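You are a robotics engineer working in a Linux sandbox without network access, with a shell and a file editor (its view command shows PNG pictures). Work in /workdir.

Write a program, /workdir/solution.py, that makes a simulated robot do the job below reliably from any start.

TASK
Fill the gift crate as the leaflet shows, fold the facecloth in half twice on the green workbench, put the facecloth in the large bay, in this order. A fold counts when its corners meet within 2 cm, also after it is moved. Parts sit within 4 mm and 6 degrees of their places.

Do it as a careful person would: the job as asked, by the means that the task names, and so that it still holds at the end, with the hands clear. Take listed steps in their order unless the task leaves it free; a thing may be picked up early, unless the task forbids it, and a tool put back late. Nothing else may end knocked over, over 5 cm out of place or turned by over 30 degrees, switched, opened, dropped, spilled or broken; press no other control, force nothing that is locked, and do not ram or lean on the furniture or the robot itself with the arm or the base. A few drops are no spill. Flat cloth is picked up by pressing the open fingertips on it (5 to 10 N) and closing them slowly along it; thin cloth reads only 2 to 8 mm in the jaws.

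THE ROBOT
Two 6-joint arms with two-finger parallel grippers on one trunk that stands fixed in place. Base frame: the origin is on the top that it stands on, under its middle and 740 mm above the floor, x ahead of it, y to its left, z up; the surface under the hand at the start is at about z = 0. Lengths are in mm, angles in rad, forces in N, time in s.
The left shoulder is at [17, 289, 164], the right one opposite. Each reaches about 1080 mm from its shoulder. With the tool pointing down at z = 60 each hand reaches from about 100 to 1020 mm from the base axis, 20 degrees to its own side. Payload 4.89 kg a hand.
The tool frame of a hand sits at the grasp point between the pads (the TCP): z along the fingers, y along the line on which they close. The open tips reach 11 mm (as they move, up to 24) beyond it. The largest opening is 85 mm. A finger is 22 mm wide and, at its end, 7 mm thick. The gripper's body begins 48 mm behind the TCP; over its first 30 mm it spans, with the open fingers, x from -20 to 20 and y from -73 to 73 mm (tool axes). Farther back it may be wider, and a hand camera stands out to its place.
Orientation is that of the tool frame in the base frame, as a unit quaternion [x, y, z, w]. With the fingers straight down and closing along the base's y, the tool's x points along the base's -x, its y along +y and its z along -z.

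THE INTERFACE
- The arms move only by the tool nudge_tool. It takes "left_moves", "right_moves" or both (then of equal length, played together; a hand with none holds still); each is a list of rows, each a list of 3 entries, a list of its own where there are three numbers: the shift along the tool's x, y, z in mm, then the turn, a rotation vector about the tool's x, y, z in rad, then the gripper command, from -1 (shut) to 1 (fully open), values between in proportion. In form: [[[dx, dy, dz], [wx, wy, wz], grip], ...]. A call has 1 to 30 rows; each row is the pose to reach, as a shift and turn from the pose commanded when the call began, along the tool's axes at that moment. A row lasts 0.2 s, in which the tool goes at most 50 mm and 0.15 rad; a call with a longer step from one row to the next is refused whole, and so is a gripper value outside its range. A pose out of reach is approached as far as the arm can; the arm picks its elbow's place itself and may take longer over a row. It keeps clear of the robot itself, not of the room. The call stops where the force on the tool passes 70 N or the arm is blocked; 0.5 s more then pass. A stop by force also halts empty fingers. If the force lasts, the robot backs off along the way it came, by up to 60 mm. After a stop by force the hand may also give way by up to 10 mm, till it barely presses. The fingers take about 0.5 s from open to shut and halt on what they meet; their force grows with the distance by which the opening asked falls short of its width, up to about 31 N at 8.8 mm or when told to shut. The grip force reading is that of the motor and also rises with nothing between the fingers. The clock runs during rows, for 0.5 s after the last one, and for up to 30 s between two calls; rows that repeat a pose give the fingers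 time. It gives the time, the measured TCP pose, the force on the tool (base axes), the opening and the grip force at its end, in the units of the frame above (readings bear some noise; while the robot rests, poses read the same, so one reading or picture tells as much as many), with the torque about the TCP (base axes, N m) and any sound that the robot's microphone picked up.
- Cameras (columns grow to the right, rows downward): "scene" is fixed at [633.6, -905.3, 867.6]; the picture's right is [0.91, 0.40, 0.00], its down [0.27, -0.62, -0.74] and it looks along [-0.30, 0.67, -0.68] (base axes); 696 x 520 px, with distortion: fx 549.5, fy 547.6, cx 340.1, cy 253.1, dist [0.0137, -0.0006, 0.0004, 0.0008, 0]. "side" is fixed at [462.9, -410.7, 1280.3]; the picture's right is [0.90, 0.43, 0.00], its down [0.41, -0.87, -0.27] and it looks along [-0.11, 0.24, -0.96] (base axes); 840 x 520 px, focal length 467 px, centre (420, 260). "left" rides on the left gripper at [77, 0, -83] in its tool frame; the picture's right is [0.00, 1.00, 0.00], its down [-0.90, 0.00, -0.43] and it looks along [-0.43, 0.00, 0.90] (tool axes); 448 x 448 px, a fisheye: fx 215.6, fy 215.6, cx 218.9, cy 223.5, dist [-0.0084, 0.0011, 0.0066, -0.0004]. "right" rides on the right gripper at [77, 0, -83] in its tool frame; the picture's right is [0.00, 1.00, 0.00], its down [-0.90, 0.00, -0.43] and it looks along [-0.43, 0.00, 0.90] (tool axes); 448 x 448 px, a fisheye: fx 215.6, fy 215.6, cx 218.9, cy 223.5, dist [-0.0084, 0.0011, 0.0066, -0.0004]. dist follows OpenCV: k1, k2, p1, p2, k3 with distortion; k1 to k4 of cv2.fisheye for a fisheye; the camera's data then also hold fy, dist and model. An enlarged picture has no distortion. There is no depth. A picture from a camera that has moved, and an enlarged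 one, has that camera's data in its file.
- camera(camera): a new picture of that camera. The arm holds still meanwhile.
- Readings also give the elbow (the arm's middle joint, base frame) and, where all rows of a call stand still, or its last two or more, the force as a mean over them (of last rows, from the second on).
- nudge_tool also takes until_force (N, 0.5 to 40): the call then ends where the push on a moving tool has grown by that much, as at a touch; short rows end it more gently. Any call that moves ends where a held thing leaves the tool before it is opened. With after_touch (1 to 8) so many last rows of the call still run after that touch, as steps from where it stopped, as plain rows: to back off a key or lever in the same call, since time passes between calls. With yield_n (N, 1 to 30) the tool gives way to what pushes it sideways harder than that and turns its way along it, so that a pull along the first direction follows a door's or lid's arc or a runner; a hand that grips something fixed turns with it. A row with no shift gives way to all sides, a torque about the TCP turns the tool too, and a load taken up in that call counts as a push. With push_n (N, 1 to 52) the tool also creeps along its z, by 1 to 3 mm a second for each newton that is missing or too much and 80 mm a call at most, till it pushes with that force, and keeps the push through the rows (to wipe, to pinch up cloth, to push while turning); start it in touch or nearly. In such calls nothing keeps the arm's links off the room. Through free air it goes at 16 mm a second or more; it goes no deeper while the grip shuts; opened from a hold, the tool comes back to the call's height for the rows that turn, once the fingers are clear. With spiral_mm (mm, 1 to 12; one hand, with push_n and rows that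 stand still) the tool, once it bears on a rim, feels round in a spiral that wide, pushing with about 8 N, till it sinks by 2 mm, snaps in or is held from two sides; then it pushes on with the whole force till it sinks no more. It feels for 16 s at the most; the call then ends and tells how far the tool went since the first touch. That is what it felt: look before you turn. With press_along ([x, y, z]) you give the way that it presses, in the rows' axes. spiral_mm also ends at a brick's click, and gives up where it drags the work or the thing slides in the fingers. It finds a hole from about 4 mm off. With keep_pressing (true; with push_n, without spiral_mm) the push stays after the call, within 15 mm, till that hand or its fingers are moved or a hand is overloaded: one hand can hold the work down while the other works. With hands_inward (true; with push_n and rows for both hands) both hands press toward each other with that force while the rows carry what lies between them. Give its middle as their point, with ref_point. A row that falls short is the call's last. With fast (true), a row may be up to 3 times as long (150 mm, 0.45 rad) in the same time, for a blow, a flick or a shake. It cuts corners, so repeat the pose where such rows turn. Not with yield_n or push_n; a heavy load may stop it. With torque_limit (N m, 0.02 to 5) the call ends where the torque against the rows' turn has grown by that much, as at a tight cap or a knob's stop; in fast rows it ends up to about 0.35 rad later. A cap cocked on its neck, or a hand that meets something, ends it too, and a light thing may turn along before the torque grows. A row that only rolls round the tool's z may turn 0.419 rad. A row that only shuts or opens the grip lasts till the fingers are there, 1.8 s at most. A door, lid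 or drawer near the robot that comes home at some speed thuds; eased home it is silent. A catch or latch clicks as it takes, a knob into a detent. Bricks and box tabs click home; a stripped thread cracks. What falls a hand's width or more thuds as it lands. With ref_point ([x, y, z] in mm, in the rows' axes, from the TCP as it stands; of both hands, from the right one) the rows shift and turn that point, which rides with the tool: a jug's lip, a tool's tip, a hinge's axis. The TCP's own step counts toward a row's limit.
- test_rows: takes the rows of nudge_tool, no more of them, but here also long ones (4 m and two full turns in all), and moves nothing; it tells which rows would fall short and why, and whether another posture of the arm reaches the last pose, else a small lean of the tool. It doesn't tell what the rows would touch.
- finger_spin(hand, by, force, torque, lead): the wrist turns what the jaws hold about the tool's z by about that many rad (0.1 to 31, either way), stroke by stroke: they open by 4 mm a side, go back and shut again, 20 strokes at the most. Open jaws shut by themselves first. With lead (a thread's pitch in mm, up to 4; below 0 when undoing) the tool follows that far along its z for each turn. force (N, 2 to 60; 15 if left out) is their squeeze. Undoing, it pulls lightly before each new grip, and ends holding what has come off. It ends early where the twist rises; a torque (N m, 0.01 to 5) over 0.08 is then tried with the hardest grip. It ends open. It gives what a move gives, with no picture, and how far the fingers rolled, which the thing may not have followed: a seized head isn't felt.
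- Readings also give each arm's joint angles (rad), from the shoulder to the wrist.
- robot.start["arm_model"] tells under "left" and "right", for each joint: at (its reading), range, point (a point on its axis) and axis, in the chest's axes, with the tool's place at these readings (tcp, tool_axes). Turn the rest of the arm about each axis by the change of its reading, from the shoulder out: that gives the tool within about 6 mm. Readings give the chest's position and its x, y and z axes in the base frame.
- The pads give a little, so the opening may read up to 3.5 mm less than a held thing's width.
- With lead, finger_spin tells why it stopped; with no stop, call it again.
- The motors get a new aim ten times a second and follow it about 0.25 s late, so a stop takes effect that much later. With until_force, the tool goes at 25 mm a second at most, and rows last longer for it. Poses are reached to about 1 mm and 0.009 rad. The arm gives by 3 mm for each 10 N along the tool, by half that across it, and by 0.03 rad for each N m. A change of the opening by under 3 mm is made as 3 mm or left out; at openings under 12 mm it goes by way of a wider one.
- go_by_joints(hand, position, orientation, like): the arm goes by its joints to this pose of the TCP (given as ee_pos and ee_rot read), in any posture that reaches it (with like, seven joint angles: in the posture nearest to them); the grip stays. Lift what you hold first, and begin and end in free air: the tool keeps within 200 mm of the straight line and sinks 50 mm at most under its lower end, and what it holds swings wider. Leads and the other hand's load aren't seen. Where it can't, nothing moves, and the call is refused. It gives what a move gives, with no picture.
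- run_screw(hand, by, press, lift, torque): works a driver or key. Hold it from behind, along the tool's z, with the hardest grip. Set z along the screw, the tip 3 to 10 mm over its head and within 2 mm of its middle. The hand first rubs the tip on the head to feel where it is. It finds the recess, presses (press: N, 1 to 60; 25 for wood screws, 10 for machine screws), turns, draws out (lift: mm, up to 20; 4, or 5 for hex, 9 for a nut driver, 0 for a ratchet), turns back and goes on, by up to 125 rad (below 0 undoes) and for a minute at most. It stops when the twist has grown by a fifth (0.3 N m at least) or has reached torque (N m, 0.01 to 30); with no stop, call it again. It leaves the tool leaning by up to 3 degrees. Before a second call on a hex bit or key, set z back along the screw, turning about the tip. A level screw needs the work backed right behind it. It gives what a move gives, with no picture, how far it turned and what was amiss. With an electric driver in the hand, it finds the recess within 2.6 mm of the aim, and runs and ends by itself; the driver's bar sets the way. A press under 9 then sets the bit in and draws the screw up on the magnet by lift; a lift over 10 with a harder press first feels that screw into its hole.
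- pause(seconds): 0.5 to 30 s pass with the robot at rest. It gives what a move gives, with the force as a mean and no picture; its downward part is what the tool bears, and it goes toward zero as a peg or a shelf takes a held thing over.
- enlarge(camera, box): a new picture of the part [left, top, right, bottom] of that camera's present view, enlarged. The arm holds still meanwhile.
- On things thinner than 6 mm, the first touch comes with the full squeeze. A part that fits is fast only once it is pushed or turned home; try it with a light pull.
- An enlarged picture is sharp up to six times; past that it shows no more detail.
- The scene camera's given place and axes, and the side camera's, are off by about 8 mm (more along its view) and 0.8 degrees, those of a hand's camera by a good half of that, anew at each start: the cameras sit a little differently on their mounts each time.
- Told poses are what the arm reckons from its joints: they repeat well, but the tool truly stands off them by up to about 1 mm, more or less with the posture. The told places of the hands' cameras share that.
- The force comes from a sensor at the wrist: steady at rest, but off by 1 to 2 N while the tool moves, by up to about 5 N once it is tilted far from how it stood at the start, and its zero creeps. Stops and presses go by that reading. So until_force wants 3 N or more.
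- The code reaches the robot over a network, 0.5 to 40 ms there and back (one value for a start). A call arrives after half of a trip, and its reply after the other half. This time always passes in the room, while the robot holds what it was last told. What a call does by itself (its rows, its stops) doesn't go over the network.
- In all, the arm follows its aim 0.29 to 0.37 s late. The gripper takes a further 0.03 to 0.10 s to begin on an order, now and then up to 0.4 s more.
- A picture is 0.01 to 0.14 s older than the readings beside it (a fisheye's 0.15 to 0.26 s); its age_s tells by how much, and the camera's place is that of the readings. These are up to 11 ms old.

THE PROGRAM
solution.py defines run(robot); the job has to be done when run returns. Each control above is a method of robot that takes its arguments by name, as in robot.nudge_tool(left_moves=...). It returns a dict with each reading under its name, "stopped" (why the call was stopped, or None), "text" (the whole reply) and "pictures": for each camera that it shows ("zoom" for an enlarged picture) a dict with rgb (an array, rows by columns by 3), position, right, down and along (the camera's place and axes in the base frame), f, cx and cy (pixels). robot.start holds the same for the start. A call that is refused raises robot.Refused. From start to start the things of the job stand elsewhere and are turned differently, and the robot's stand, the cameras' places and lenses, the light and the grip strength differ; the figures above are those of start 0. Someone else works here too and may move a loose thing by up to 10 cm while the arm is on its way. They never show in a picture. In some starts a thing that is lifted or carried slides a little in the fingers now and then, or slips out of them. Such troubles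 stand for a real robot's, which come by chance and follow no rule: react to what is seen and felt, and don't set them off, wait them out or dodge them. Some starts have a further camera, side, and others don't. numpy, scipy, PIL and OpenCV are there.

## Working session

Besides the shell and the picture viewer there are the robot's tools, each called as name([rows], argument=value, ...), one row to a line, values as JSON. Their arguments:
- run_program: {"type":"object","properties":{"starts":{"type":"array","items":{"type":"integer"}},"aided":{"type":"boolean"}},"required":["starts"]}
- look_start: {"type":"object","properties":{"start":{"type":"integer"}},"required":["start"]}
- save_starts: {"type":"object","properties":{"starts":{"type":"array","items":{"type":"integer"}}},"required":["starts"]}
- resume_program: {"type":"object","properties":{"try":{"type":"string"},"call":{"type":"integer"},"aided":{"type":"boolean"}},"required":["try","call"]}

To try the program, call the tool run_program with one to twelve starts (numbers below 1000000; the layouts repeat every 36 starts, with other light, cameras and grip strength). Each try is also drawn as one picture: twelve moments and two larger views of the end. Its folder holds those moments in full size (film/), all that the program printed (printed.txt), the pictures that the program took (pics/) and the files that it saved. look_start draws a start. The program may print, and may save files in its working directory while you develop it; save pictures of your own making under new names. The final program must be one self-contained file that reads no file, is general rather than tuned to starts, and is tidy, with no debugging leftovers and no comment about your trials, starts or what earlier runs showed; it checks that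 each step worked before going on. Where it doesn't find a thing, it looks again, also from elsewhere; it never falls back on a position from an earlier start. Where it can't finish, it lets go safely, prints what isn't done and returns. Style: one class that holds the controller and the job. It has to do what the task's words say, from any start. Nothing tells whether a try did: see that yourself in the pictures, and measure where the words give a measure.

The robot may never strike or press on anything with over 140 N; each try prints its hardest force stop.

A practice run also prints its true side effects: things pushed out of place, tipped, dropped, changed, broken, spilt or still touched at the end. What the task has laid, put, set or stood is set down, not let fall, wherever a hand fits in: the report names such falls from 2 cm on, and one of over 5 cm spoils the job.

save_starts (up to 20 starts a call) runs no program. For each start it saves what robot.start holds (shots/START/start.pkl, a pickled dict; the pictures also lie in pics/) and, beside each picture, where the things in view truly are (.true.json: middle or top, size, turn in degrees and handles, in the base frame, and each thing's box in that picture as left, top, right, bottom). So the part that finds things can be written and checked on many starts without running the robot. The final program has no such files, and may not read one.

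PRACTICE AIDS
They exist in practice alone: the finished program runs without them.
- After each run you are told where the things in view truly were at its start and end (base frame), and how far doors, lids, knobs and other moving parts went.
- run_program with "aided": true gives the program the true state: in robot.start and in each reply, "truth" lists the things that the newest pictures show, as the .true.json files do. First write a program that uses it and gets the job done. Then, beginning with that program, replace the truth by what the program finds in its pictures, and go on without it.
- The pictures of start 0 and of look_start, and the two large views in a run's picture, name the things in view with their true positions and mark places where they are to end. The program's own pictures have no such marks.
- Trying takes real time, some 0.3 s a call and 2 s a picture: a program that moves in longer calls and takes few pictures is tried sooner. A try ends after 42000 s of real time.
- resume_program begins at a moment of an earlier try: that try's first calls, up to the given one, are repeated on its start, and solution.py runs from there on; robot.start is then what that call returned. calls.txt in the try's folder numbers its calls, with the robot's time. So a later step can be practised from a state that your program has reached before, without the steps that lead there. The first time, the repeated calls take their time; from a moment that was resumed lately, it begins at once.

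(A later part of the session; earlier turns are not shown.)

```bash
    # ------------------------------------------------------------------ the leaflet

    def make_room(self, names):
        """Slide the leaflet aside if it stands in the way of the arm that has to take these parts."""
        def room():
            return min(self.plan_pick(name)["room"] for name in names)

        leaflet, before = self.things["leaflet"], room()
        if before > 5.0:
            return
        self.note("leaflet", None)
        wanted = min(room(), 14.0) - 0.5
        shifts = sorted(itertools.product((0.0, -25.0, 25.0), np.arange(30.0, 200.0, 20.0)), key=lambda shift: np.hypot(*shift))
        for shift in shifts if wanted > before else ():
            self.note("leaflet", dict(leaflet, place=leaflet["place"] + [*shift, 0.0]))
            if self.leaflet_fits(leaflet, shift) and room() > wanted:
                self.note("leaflet", leaflet)
                if self.slide_leaflet(np.r_[shift, 0.0]):
                    return
        self.note("leaflet", leaflet)

    def leaflet_fits(self, leaflet, shift):
        """Whether the leaflet's foot meets nothing on its way."""
        others = np.concatenate([cloud for name, cloud in self.obstacles.items() if name != "leaflet"])

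        def apart(share):
            local = (others[others[:, 2] < 45.0] - leaflet["place"] - share * np.r_[shift, 0.0]) @ leaflet["axes"]
            return (np.abs(local[:, :2]) - [LEAFLET_FACE[0][0], LEAFLET_HALF]).max(axis=1).min()

        return min(apart(share) for share in (0.25, 0.5, 0.75, 1.0)) > min(apart(0.0) - 2.0, 10.0)

    def slide_leaflet(self, shift):
        """Take the leaflet by its top edge and slide it over the bench. False if neither hand can."""
        leaflet, best = self.things["leaflet"], (6.0, None)
        (front, foot), (back, top) = LEAFLET_FACE
        down = self.unit([front - back, 0.0, foot - top])
        normal = np.cross(down, [0.0, 1.0, 0.0])
        for hand, y, swing, sign in itertools.product(HANDS, np.arange(-180.0, 181.0, 45.0), (0.0, 0.5, -0.5), (1.0, -1.0)):
            way = self.turn(swing * normal) @ down
            grip = {"place": np.array([back, y, top]) + 24.0 * down - 24.0 * way, "axes": np.c_[np.cross(sign * normal, way), sign * normal, way]}
            pose = self.grip_pose(hand, leaflet, grip)
            rooms = [self.clearance(hand, self.backed(pose, distance), only_arm=True) for distance in (0.0, 80.0)]
            self.note("leaflet", dict(leaflet, place=leaflet["place"] + shift))
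            rooms += [self.clearance(hand, self.backed(self.shifted(pose, shift), distance), only_arm=True) for distance in (0.0, 80.0)]
            self.note("leaflet", leaflet)
            merit = min(*rooms, 22.0) - abs(y) / 60.0 - 4.0 * abs(swing) - abs(pose[5] - self.outward(hand, pose))
            if merit > best[0]:
                best = (merit, (hand, pose))
        if best[1] is None:
            return False
        hand, pose = best[1]
        self.travel(hand, self.backed(pose, 80.0), gap=50.0)
        self.go(hand, pose, step=15.0)
        self.set_gap(hand, 0.0, rows=6)
        pose = self.pose(hand)
        self.move(hand, self.shifted(pose, UP * 1.5), self.shifted(pose, shift + UP * 1.5), self.shifted(pose, shift), step=10.0)
        self.note("leaflet", dict(leaflet, place=leaflet["place"] + self.pose(hand)[:3] * [1, 1, 0] - pose[:3] * [1, 1, 0]))
        self.set_gap(hand, 40.0, rows=3)
        self.go(hand, self.backed(self.pose(hand), 80.0), step=20.0)
        self.measure_leaflet(hand)
        return True
EOF
python3 - <<'EOF'
def sub(p,a,b,n=1):
    s=open(p).read(); assert a in s,(p,a); open(p,'w').write(s.replace(a,b,n))
h='/workdir/parts/00_head.py'
sub(h,'SLACK_LEVEL =','SLACK_NEAR = (5.0, 5.0, 3.0, 0.05, 0.05, 0.1)\nSLACK_FIXED = (0.3, 0.3, 0.3, 0.003, 0.003, 0.003)\nSLACK_LEVEL =')
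sub(h,'# Hue, its','''NAMES = {"long": "long divider", "short": "short divider", "pink": "pink bottle", "teal": "teal flask",
         "orange": "orange bottle", "purple": "purple jar", "blue": "blue bottle"}

# Hue, its''')
m='/workdir/parts/10_motion.py'
sub(m,'def arm_spheres(self, hand, pose, gap):','def arm_spheres(self, hand, pose, gap, fingers=True):')
sub(m,"(20.0, -90.0, 34.0)):","(20.0, -90.0, 34.0))[0 if fingers else 2:]:")
sub(m,'def arms_apart(self, poses, gap=FULL_GAP):\n        left, right = (self.arm_spheres(hand, poses[hand], gap)','def arms_apart(self, poses, gap=FULL_GAP, fingers=True):\n        left, right = (self.arm_spheres(hand, poses[hand], gap, fingers)')
EOF
cd /workdir/tools && cat > t_plan.py <<'EOF'
from dev import *
import time
def scene(s):
    j=job(s); T=truth(s)
    for k in (s%36,s%36+36):
        if k<40:
            for n,l in truth(k).items(): 
                if len(l)>len(T.get(n,[])): T[n]=l
    for n,l in T.items():
        for i,t in enumerate(l):
            if n.split()[0] in ('facecloth','green','large','board'): continue
            th=tthing(j,t)
            if th['kind'] in S.BOTTLES and t['tilt']>45: th['axes']=j.turn([0,0,np.radians(t['yaw'])])@j.turn([np.pi/2,0,0])
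            j.note(th['kind'] if th['kind'] in('crate','leaflet') else f"{th['kind']} {i}",th)
    return j
if __name__=='__main__':
  for s in range(36):
    j=scene(s); t0=time.time()
    if 'leaflet' not in j.things: print(s,'no leaflet'); continue
    r={n:round(j.plan_pick(n)['room']) for n in j.loose()}
    out=[]
    def fake(shift,j=j):
        o=j.travel; 
        def stop(h,p,gap=None): out.append((shift[:2].tolist(),h,p.round(1).tolist())); raise KeyError
        j.travel=stop; return S.Job.slide_leaflet(j,shift)
    j.slide_leaflet=fake
    try: j.make_room(j.loose())
    except KeyError: pass
    if min(r.values())<8: print(s,{k:v for k,v in r.items() if v<8},out,'%.0fs'%(time.time()-t0),flush=True)
EOF
timeout 550 python3 t_plan.py
```

```text
0 {'short 0': -20, 'pink 0': -35, 'teal 0': -35, 'orange 0': 7, 'purple 0': -50, 'blue 0': -17} [([25.0, 70.0], 'right', [107.0, -223.6, 335.5, -0.1, -0.5, 1.4])] 25s
1 {'short 0': 3, 'teal 0': -7} [([0.0, 30.0], 'left', [177.4, 65.4, 335.5, -0.1, -0.5, -1.8])] 7s
2 {'short 0': -38, 'teal 0': -33, 'orange 0': -36, 'purple 0': -38, 'blue 0': -33} [([0.0, 70.0], 'right', [88.2, -198.2, 335.5, -0.1, -0.5, 1.4])] 20s
3 {'short 0': -24, 'short 1': -10, 'short 2': 3, 'teal 0': -36, 'orange 0': -28, 'purple 0': -47, 'blue 0': -19} [([25.0, 90.0], 'right', [121.2, -240.2, 335.5, -0.1, -0.5, 1.4])] 34s
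5 no leaflet
6 no leaflet
7 no leaflet
8 {'short 0': -13, 'short 1': 3, 'pink 0': -35, 'teal 0': -9, 'orange 0': -51, 'purple 0': -40, 'blue 0': -6} [([25.0, 90.0], 'left', [128.8, -204.3, 324.3, 0.5, -0.5, -1.5])] 30s
9 {'long 0': -2, 'orange 0': 2, 'purple 0': -7} [([0.0, 30.0], 'right', [120.0, -144.2, 335.5, 0.0, -0.5, 1.6])] 7s
11 {'short 0': -6, 'pink 0': -13, 'teal 0': -39, 'purple 0': -14, 'blue 0': -3} [([25.0, 70.0], 'right', [110.4, -171.4, 335.5, 0.1, -0.5, 1.7])] 24s
12 {'short 0': -11, 'orange 0': -26, 'purple 0': -31, 'blue 0': -6} [] 7s
13 no leaflet
14 {'short 0': -17, 'short 1': 3, 'pink 0': -20, 'teal 0': -22, 'orange 0': -33, 'blue 0': -12} [([25.0, 30.0], 'right', [104.1, -156.1, 335.5, -0.0, -0.5, 1.5])] 16s
16 {'short 0': 3, 'orange 0': -13, 'purple 0': -11} [([0.0, 30.0], 'right', [136.1, -149.0, 335.5, -0.0, -0.5, 1.5])] 10s
17 {'teal 0': 0} [([25.0, 30.0], 'left', [187.7, -243.3, 335.5, 0.0, -0.5, -1.5])] 11s
18 {'short 0': 2} [] 6s
20 no leaflet
21 no leaflet
22 {'short 0': -12, 'short 1': 4, 'teal 0': -35, 'orange 0': -40, 'purple 0': -29, 'blue 0': -5} [([25.0, 70.0], 'right', [129.8, -188.2, 335.5, -0.1, -0.5, 1.4])] 31s
24 {'short 0': -3} [] 7s
25 {'long 0': -39, 'short 0': -12, 'teal 0': -26, 'orange 0': -31, 'purple 0': -12, 'blue 0': -6} [([25.0, 30.0], 'right', [106.2, -146.0, 335.5, 0.0, -0.5, 1.6])] 14s
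26 {'short 0': 0, 'orange 0': -36, 'purple 0': -18, 'blue 0': 6} [([25.0, 70.0], 'right', [154.5, -195.6, 335.5, -0.1, -0.5, 1.4])] 32s
27 no leaflet
28 {'short 0': 1, 'pink 0': -8, 'teal 0': -1, 'orange 0': 6, 'purple 0': -13} [([25.0, 30.0], 'right', [129.1, -170.4, 335.5, -0.1, -0.5, 1.4])] 16s
29 {'teal 0': -15, 'orange 0': -20} [([25.0, 50.0], 'right', [143.4, -180.4, 335.5, 0.1, -0.5, 1.7])] 22s
30 {'short 0': -24, 'short 1': -11, 'pink 0': 6, 'teal 0': -21, 'orange 0': -48, 'purple 0': -49, 'blue 0': -22} [([25.0, 110.0], 'right', [104.2, -266.5, 335.5, -0.0, -0.5, 1.5])] 48s
32 no leaflet
35 {'purple 0': 5} [] 5s
```

```bash
cd /workdir && ls && wc -l parts/* && cat tools/build.sh && cat exp/debug.py
```

```text
__pycache__
exp
parts
pics
runs
shots
solution.py
start0
tools
view
   64 parts/00_head.py
  295 parts/10_motion.py
  115 parts/20_camera.py
  170 parts/25_fit.py
  128 parts/27_find.py
  130 parts/30_scene.py
  403 parts/35_parts.py
   41 parts/40_cloth.py
 1346 total
#!/bin/bash
# build.sh [experiment]  -> solution.py
cd /workdir
if [ -n "$1" ]; then cat $(ls parts/*.py | grep -v 99_run) exp/debug.py exp/$1.py > solution.py; else cat parts/*.py > solution.py; fi
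python3 -m py_compile solution.py && wc -l solution.py; date


import pickle, builtins, traceback, time
_f = open('log.txt', 'w') if __name__ != 'solution' else None
def log(*a):
    a = [np.round(x, 2).tolist() if isinstance(x, (np.ndarray, float, np.floating)) else x for x in a]
    builtins.print(*a, file=_f, flush=True)
class Dbg(Job):
    def __init__(s, robot):
        s.n = 0; s.calls = 0; s.truth = robot.start.get('truth'); s.tag = ''
        super().__init__(robot)
    def call(s, name, **a):
        r = super().call(name, **a); s.calls += 1
        if r.get('truth'): s.truth = r['truth']
        if r['stopped'] and 'as much as' not in r['stopped']: log('STOP', s.calls, r['stopped'])
        if 'sound' in r['text'] or 'hear' in r['text'] or 'thud' in r['text']: log('SOUND', s.calls, [l for l in r['text'].split('\n') if 'sound' in l or 'hear' in l or 'thud' in l])
        return r
    def th(s, name):
        T = s.truth['things'] if isinstance(s.truth, dict) else s.truth
        return [t for t in T if t['name'] == name]
    def look(s, hand, points=None, margin=0.0):
        v = super().look(hand, points, margin); s.n += 1
        v['id'] = s.n
        pickle.dump(dict(v, truth=s.truth, mount=dict(s.mount), call=s.calls, tag=s.tag), open('v%03d.pkl' % s.n, 'wb'))
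        return v
    def show(s, h, *a): log(s.calls, s.now['time_s'], *a, h, s.pose(h), s.now[h + '_force'], s.opening(h), s.now[h + '_grip_force'])
```

```bash
cd /workdir && cat parts/00_head.py parts/10_motion.py
```

```text
"""Fill the gift crate, fold the facecloth in half twice and lay it in the large bay.

A pose is [x, y, z, lean_x, lean_y, yaw]: the tool points straight down, is turned by yaw
about the vertical and then leant by the level rotation vector (lean_x, lean_y).
Lengths are in mm, angles in rad, forces in N.
"""
import itertools

import cv2
import numpy as np
from scipy import ndimage
from scipy.optimize import least_squares
from scipy.spatial.distance import cdist
from scipy.spatial.transform import Rotation

HANDS = ("left", "right")
UP = np.array([0.0, 0.0, 1.0])
TOOL_DOWN = np.diag([-1.0, 1.0, -1.0])
FULL_GAP = 85.0

MOUNT_SLACK = (5.0, 5.0, 8.0, 0.01, 0.01, 0.01)
SLACK_FREE = (30.0, 30.0, 10.0, 0.2, 0.2, 0.4)
SLACK_NEAR = (5.0, 5.0, 3.0, 0.05, 0.05, 0.1)
SLACK_FIXED = (0.3, 0.3, 0.3, 0.003, 0.003, 0.003)
SLACK_LEVEL = (30.0, 30.0, 0.01, 1e-4, 1e-4, 0.3)
SLACK_COARSE = (30.0, 30.0, 5.0, 0.01, 0.01, 0.3)

NAMES = {"long": "long divider", "short": "short divider", "pink": "pink bottle", "teal": "teal flask",
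         "orange": "orange bottle", "purple": "purple jar", "blue": "blue bottle"}

# Hue, its spread and the least saturation.
COLOURS = {"wood": (42.0, 12.5, 0.25), "brown": (20.0, 10.0, 0.28), "orange": (24.0, 9.0, 0.58),
           "bench": (132.0, 34.0, 0.08), "teal": (177.0, 11.0, 0.45), "blue": (218.0, 16.0, 0.4),
           "purple": (272.0, 20.0, 0.3), "pink": (342.0, 20.0, 0.18), "white": (0.0, 180.0, 0.0)}

CRATE_HALF = (126.0, 129.0, 20.0)
CRATE_FLOOR, CRATE_RIM = 5.0, 40.0
DIVIDERS = {"long": (122.5, 2.0, 18.0), "short": (22.5, 2.0, 18.0)}
# Radius, heights of shoulder and neck, radius of the cap, whole height.
BOTTLES = {"pink": (19.0, 56.0, 65.0, 10.0, 84.0), "teal": (20.0, 70.0, 80.0, 11.8, 96.0),
           "orange": (20.0, 59.0, 65.0, 16.5, 86.0), "purple": (20.5, 38.0, 41.0, 20.5, 56.0),
           "blue": (19.5, 54.0, 61.0, 14.0, 78.0)}
# The leaflet's steps: each part with its place in the crate, x towards the large bay, and its turn.
STEPS = ([("long", -72.0, 0.0, np.pi / 2)] + [("short", -97.0, y, 0.0) for y in (-75.0, -25.0, 25.0, 75.0)]
         + [(kind, -97.0, 50.0 * bay - 100.0, 0.0) for bay, kind in enumerate(("pink", "teal", "orange", "purple", "blue"))])
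LEAFLET_HALF = 210.0
LEAFLET_FACE = ((96.0, 2.0), (-45.0, 265.0))
CLOTH_SIDE = 300.0


class Job:
    """The controller of both arms and the job that they do."""

    def __init__(self, robot):
        self.robot = robot
        self.now = dict(robot.start)
        self.gap = {hand: FULL_GAP for hand in HANDS}
        self.mount = {hand: np.zeros(6) for hand in HANDS}
        self.lens = {hand: self.lens_in_tool(hand) for hand in HANDS}
        self.gain = {hand: np.ones(3) for hand in HANDS}
        self.held = {hand: None for hand in HANDS}
        self.things = {}
        self.seated = []
        self.obstacles = {"mast": self.rings([(z, 36.0) for z in np.arange(0.0, 1000.0, 40.0)])[::3]}

    # ------------------------------------------------------------------ geometry

    @staticmethod
    def turn(vector):
        return Rotation.from_rotvec(vector).as_matrix()

    @staticmethod
    def unit(vector):
        vector = np.asarray(vector, float)
        return vector / max(np.linalg.norm(vector), 1e-9)

    @staticmethod
    def heading(angle):
        return np.array([np.cos(angle), np.sin(angle), 0.0])

    @staticmethod
    def bearing(vector):
        return float(np.arctan2(vector[1], vector[0]))

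    @staticmethod
    def wrap(angle, near=0.0, period=2 * np.pi):
        return near + (angle - near + period / 2) % period - period / 2

    @staticmethod
    def at(point, z=None, yaw=0.0, lean=(0.0, 0.0)):
        """A pose at this point, or over it at the height z."""
        return np.array([point[0], point[1], point[2] if z is None else z, lean[0], lean[1], yaw], float)

    @staticmethod
    def shifted(pose, shift):
        return np.asarray(pose, float) + np.r_[shift, 0.0, 0.0, 0.0]

    def lean_to(self, way, angle):
        """The lean that swings the fingertips towards a level direction."""
        return (np.cross(self.unit([way[0], way[1], 0.0]), UP) * angle)[:2]

    def axes(self, pose):
        return self.turn([pose[3], pose[4], 0.0]) @ self.turn([0.0, 0.0, pose[5]]) @ TOOL_DOWN

    def pose_of(self, hand, point, axes):
        """The pose with these tool axes, its yaw in the range that the wrist has there."""
        swing = np.cross(-UP, axes[:, 2])
        lean = self.unit(swing) * np.arctan2(np.linalg.norm(swing), -axes[2, 2])
        yaw = self.bearing((self.turn(-lean) @ axes @ TOOL_DOWN)[:, 0])
        return self.at(point, None, self.wrap(yaw, self.outward(hand, point)), lean)

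    # ------------------------------------------------------------------ the arms' shape

    @staticmethod
    def other(hand):
        return HANDS[1 - HANDS.index(hand)]

    @staticmethod
    def base(hand):
        return np.array([60.0, 420.0 if hand == "left" else -420.0, 164.0])

    def outward(self, hand, point):
        """The heading of the arm that holds its tool upright at this point."""
        way = np.asarray(point[:2]) - self.base(hand)[:2]
        aside = np.arcsin(134.0 / max(np.linalg.norm(way), 134.0))
        return self.bearing(way) + (aside if hand == "left" else -aside)

    def posture(self, hand, pose):
        """Joint angles and link capsules of the elbow-up arm at a pose; None if out of reach."""
        side = 1.0 if hand == "right" else -1.0
        axes, base = self.axes(pose), self.base(hand)
        wrist = pose[:3] - 242.0 * axes[:, 2]
        if np.linalg.norm((wrist - base)[:2]) < 150.0:
            return None
        heading = self.outward(hand, wrist)
        ahead = self.heading(heading)
        inward = side * np.cross(UP, ahead)
        cross = side * np.cross(axes[:, 2], inward)
        if np.linalg.norm(cross) < 0.25:
            return None
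        cross = self.unit(cross)
        knuckle = wrist - 100.0 * cross
        forearm_end = knuckle - 127.0 * inward
        out, rise = (forearm_end - base) @ ahead, forearm_end[2] - base[2]
        span = np.hypot(out, rise)
        if not 170.0 < span < 795.0:
            return None
        shoulder_lean = np.arctan2(out, rise) - np.arccos((425.0**2 + span**2 - 392.0**2) / (850.0 * span))
        elbow_bend = np.pi - np.arccos((425.0**2 + 392.0**2 - span**2) / (850.0 * 392.0))
        pitch = shoulder_lean + elbow_bend - np.arctan2(cross @ ahead, cross[2]) + np.pi / 2
        bend = np.arccos(np.clip(axes[:, 2] @ inward, -1.0, 1.0))
        roll = side * np.arctan2(cross @ axes[:, 1], -cross @ axes[:, 0])
        joints = np.array([side * heading, shoulder_lean, 0.0, elbow_bend, pitch, bend, roll])
        limits = np.array(self.robot.start["arm_model"][hand]["range"])
        if np.any((joints < limits[:, 0] + 0.03)[[0, 1, 3, 4, 5, 6]] | (joints > limits[:, 1] - 0.03)[[0, 1, 3, 4, 5, 6]]):
            return None
        shoulder = base + 138.0 * inward
        elbow = shoulder + 425.0 * (np.sin(shoulder_lean) * ahead + np.cos(shoulder_lean) * UP)
        camera = pose[:3] + axes @ [80.0, 0.0, -98.0]
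        links = [(shoulder, elbow, 52.0), (shoulder, base, 62.0), (elbow, elbow - 131.0 * inward, 60.0),
                 (elbow - 131.0 * inward, forearm_end, 42.0), (forearm_end, knuckle + 15.0 * inward, 45.0),
                 (knuckle, wrist + 15.0 * cross, 45.0), (wrist, pose[:3] - 115.0 * axes[:, 2], 42.0),
                 (camera, pose[:3] - 125.0 * axes[:, 2], 26.0)]
        return {"joints": joints, "links": links}

    @staticmethod
    def tip_reach(gap):
        """How far the fingertips stand beyond the TCP."""
        return float(np.interp(gap, [0, 20, 43, 60, 75, 85], [24.0, 24.0, 22.0, 19.0, 15.0, 11.0]))

    def hand_boxes(self, gap):
        """The gripper as boxes (middle, half size) in the tool frame."""
        tip, half = self.tip_reach(gap), gap / 2
        boxes = [((0.0, 0.0, -70.0), (20.0, 62.0 + 0.13 * gap, 22.0))]
        for side in (-1.0, 1.0):
            boxes.append(((0.0, side * (half + 3.75), tip - 19.0), (11.0, 3.75, 19.0)))
            boxes.append(((0.0, side * (half + 10.0), tip - 38.0), (14.0, 10.0, 10.0)))
            boxes.append(((0.0, side * (half + 17.0), tip - 58.0), (19.0, 20.0, 10.0)))
        return boxes

    @staticmethod
    def link_distance(points, a, b):
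        along = np.clip((points - a) @ (b - a) / ((b - a) @ (b - a)), 0.0, 1.0)
        return np.linalg.norm(points - a - along[:, None] * (b - a), axis=1)

    def arm_spheres(self, hand, pose, gap, fingers=True):
        """An arm with its gripper as spheres: rows of middle and radius."""
        posture = self.posture(hand, pose)
        links = posture["links"] if posture else []
        spheres = [np.c_[np.linspace(a, b, 2 + int(np.linalg.norm(b - a) / 30)), np.full(2 + int(np.linalg.norm(b - a) / 30), radius)]
                   for a, b, radius in links]
        for y, z, radius in ((gap / 2, 10.0, 14.0), (gap / 2 + 8.0, -20.0, 18.0), (gap / 4 + 28.0, -55.0, 26.0), (20.0, -90.0, 34.0))[0 if fingers else 2:]:
            spheres.append(np.c_[pose[:3] + np.array([[0.0, y, z], [0.0, -y, z]]) @ self.axes(pose).T, [radius] * 2])
        return np.concatenate(spheres)

    def arms_apart(self, poses, gap=FULL_GAP, fingers=True):
        left, right = (self.arm_spheres(hand, poses[hand], gap, fingers) for hand in HANDS)
        return float((cdist(left[:, :3], right[:, :3]) - left[:, 3:] - right[:, 3]).min())

    def clearance(self, hand, pose, gap=FULL_GAP, ignore=(), load=True, only_arm=False):
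        """The least distance of arm, gripper and load from the known things and the bench top."""
        posture = self.posture(hand, pose)
        if posture is None:
            return -1000.0
        axes = self.axes(pose)
        least = min(min(a[2], b[2]) - radius for a, b, radius in posture["links"])
        clouds = [cloud for name, cloud in self.obstacles.items() if name not in ignore]
        points = np.concatenate(clouds) if clouds else np.full((1, 3), 1e4)
        for a, b, radius in posture["links"]:
            least = min(least, self.link_distance(points[points[:, 2] > min(a[2], b[2]) - radius - 100.0], a, b)
                        .min(initial=1e4) - radius)
        if only_arm:
            return float(least)
        local = (points[np.linalg.norm(points - pose[:3], axis=1) < 260.0] - pose[:3]) @ axes
        boxes = self.hand_boxes(gap)
        if load and self.held[hand]:
            corners = self.corners(self.held[hand])
            boxes.append(((corners.max(axis=0) + corners.min(axis=0)) / 2, np.ptp(corners, axis=0) / 2))
        for middle, half in boxes:
            beyond = np.abs(local - middle) - half
            apart = np.linalg.norm(np.maximum(beyond, 0.0), axis=1) + np.minimum(beyond.max(axis=1), 0.0)
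            least = min(least, apart.min(initial=1e4))
            if middle[2] < -25.0:
                least = min(least, pose[2] + axes[2] @ middle - np.abs(axes[2]) @ half)
        return float(least)

    def way_clearance(self, hand, path, gap):
        """The clearances along a path, from the things and from the other arm as it stands."""
        other = self.other(hand)
        spheres = self.arm_spheres(other, self.pose(other), self.gap[other])
        clearances = []
        for a, b in zip(path, path[1:]):
            for pose in np.linspace(a, b, 2 + int(np.linalg.norm((b - a) * [1, 1, 1, 200, 200, 100]) / 35)):
                own = self.arm_spheres(hand, pose, gap)
                apart = (cdist(own[:, :3], spheres[:, :3]) - own[:, 3:] - spheres[:, 3]).min()
                clearances.append(min(self.clearance(hand, pose, gap), apart - 10.0))
        return clearances

    def plan_way(self, hand, goal, gap):
        """The shortest of several ways up, across and down that keeps clear, and its clearance."""
        here = self.pose(hand)
        wanted = min(30.0, self.clearance(hand, here, gap), self.clearance(hand, goal, gap)) - 3.0
        best = (-np.inf, None)
        for pull, rise in sorted(itertools.product((0.0, 70.0, 140.0, 220.0, -80.0), (0.0, 60.0, 130.0, 210.0, 300.0)),
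                                 key=lambda way: abs(way[0]) + way[1]):
            level = min(max(here[2], goal[2]) + rise, max(here[2], goal[2], 480.0))
            ends = [self.at(pose, level, pose[5], pose[3:5]) for pose in (here, goal)]
            middle = (ends[0] + ends[1]) / 2
            middle = self.shifted(middle, pull * self.unit((self.base(hand) - middle[:3]) * [1, 1, 0]))
            path = [here, ends[0], middle, ends[1], goal]
            least = min(self.way_clearance(hand, path, gap))
            if least > best[0] + 1.0:
                best = (least, [pose for before, pose in zip(path, path[1:]) if np.abs(pose - before).max() > 1e-6])
            if least >= wanted:
                break
        return best

    # ------------------------------------------------------------------ moving

    def call(self, name, **arguments):
        reply = getattr(self.robot, name)(**arguments)
        self.now.update(reply)
        return reply

    def tool(self, hand):
        """The measured place and axes of a tool."""
        return np.array(self.now[hand + "_ee_pos"], float), Rotation.from_quat(self.now[hand + "_ee_rot"]).as_matrix()

    def pose(self, hand):
        return self.pose_of(hand, *self.tool(hand))

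    def opening(self, hand):
        return self.now[hand + "_finger_gap"]

    def row(self, hand, shift=(0.0, 0.0, 0.0), turn=(0.0, 0.0, 0.0)):
        return [[float(v) for v in shift], [float(v) for v in turn], float(2.0 * self.gap[hand] / FULL_GAP - 1.0)]

    def drive(self, paths, step=46.0, **options):
        """Lead one or both hands through equally many poses. True if they got to the end."""
        paths = {hand: [np.asarray(pose, float) for pose in path] for hand, path in paths.items()}
        for _ in range(40):
            last = {hand: self.pose(hand) for hand in paths}
            origin = {hand: self.tool(hand) for hand in paths}
            rows = {hand: [] for hand in paths}
            first = next(iter(paths))
            while paths[first] and len(rows[first]) < 30:
                ways = {hand: path[0] - last[hand] for hand, path in paths.items()}
                count = max(1, int(np.ceil(max(max(np.linalg.norm(way[:3]) / step,
                                                   (np.linalg.norm(way[3:5]) + abs(way[5])) / min(0.135, step / 110))
                                               for way in ways.values()))))
                for hand, (place, axes) in origin.items():
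                    last[hand] = last[hand] + ways[hand] / count
                    turn = Rotation.from_matrix(axes.T @ self.axes(last[hand])).as_rotvec()
                    rows[hand].append(self.row(hand, axes.T @ (last[hand][:3] - place), turn))
                    if count == 1:
                        paths[hand].pop(0)
                if max(np.linalg.norm(made[-1][1]) for made in rows.values()) > 2.3:
                    break
            if self.call("nudge_tool", **{hand + "_moves": made for hand, made in rows.items()}, **options)["stopped"]:
                return False
            if not paths[first]:
                return True
        return False

    def move(self, hand, *path, gap=None, **options):
        if gap is not None:
            self.gap[hand] = float(gap)
        return self.drive({hand: path}, **options)

    def set_gap(self, hands, gap, rows=1, **options):
        """Open or shut one or both grippers where they stand; more rows make it slower."""
        moves = {}
        for hand in [hands] if isinstance(hands, str) else hands:
            moves[hand + "_moves"] = []
            for between in np.linspace(self.gap[hand], gap, rows + 1)[1:]:
                self.gap[hand] = float(between)
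                moves[hand + "_moves"].append(self.row(hand))
        return self.call("nudge_tool", **moves, **options)

    def go(self, hand, *path, **options):
        if not self.move(hand, *path, **options):
            raise RuntimeError(f"the {hand} arm was stopped: {self.now['stopped']}")

    def go_exactly(self, hand, goal, **options):
        for _ in range(3):
            self.go(hand, goal, **options)
            if np.abs((self.pose(hand) - goal) * [1, 1, 0.5, 60, 60, 120]).max() < 0.15:
                break

    def travel(self, hand, goal, gap=None):
        """Go to a pose by a way that keeps clear of everything known; an empty other hand makes room."""
        goal = np.array(goal, float)
        goal[5] = self.wrap(goal[5], self.outward(hand, goal))
        widest = max(self.gap[hand], gap or 0.0)
        least, path = self.plan_way(hand, goal, widest)
        if least < 10.0 and not self.held[self.other(hand)] and not self.parked(self.other(hand)) and not self.parked(hand, goal):
            self.park(self.other(hand))
            least, path = self.plan_way(hand, goal, widest)
        if least < -4.0:
            raise RuntimeError(f"no clear way for the {hand} arm")
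        self.go(hand, *(path or [goal]), gap=gap, step=36.0 if self.held[hand] else 46.0)

    def home(self, hand):
        return self.at(self.base(hand) * [0.0, 1.1, 0.0] + [430.0, 0.0, 400.0])

    def parked(self, hand, pose=None):
        return np.linalg.norm((self.pose(hand) if pose is None else pose)[:3] - self.home(hand)[:3]) < 30.0

    def park(self, hand):
        if not self.parked(hand):
            self.travel(hand, self.home(hand))

    def right_arms(self):
        """Bring an arm that stands in another posture into the one with the elbow up."""
        for hand in HANDS:
            posture = self.posture(hand, self.pose(hand))
            if posture is None or np.abs(posture["joints"] - self.now[hand + "_joint angles"]).max() > 0.4:
                self.call("go_by_joints", hand=hand, position=self.home(hand)[:3].tolist(), orientation=[0, 1, 0, 0],
                          like=self.posture(hand, self.home(hand))["joints"].tolist())
```

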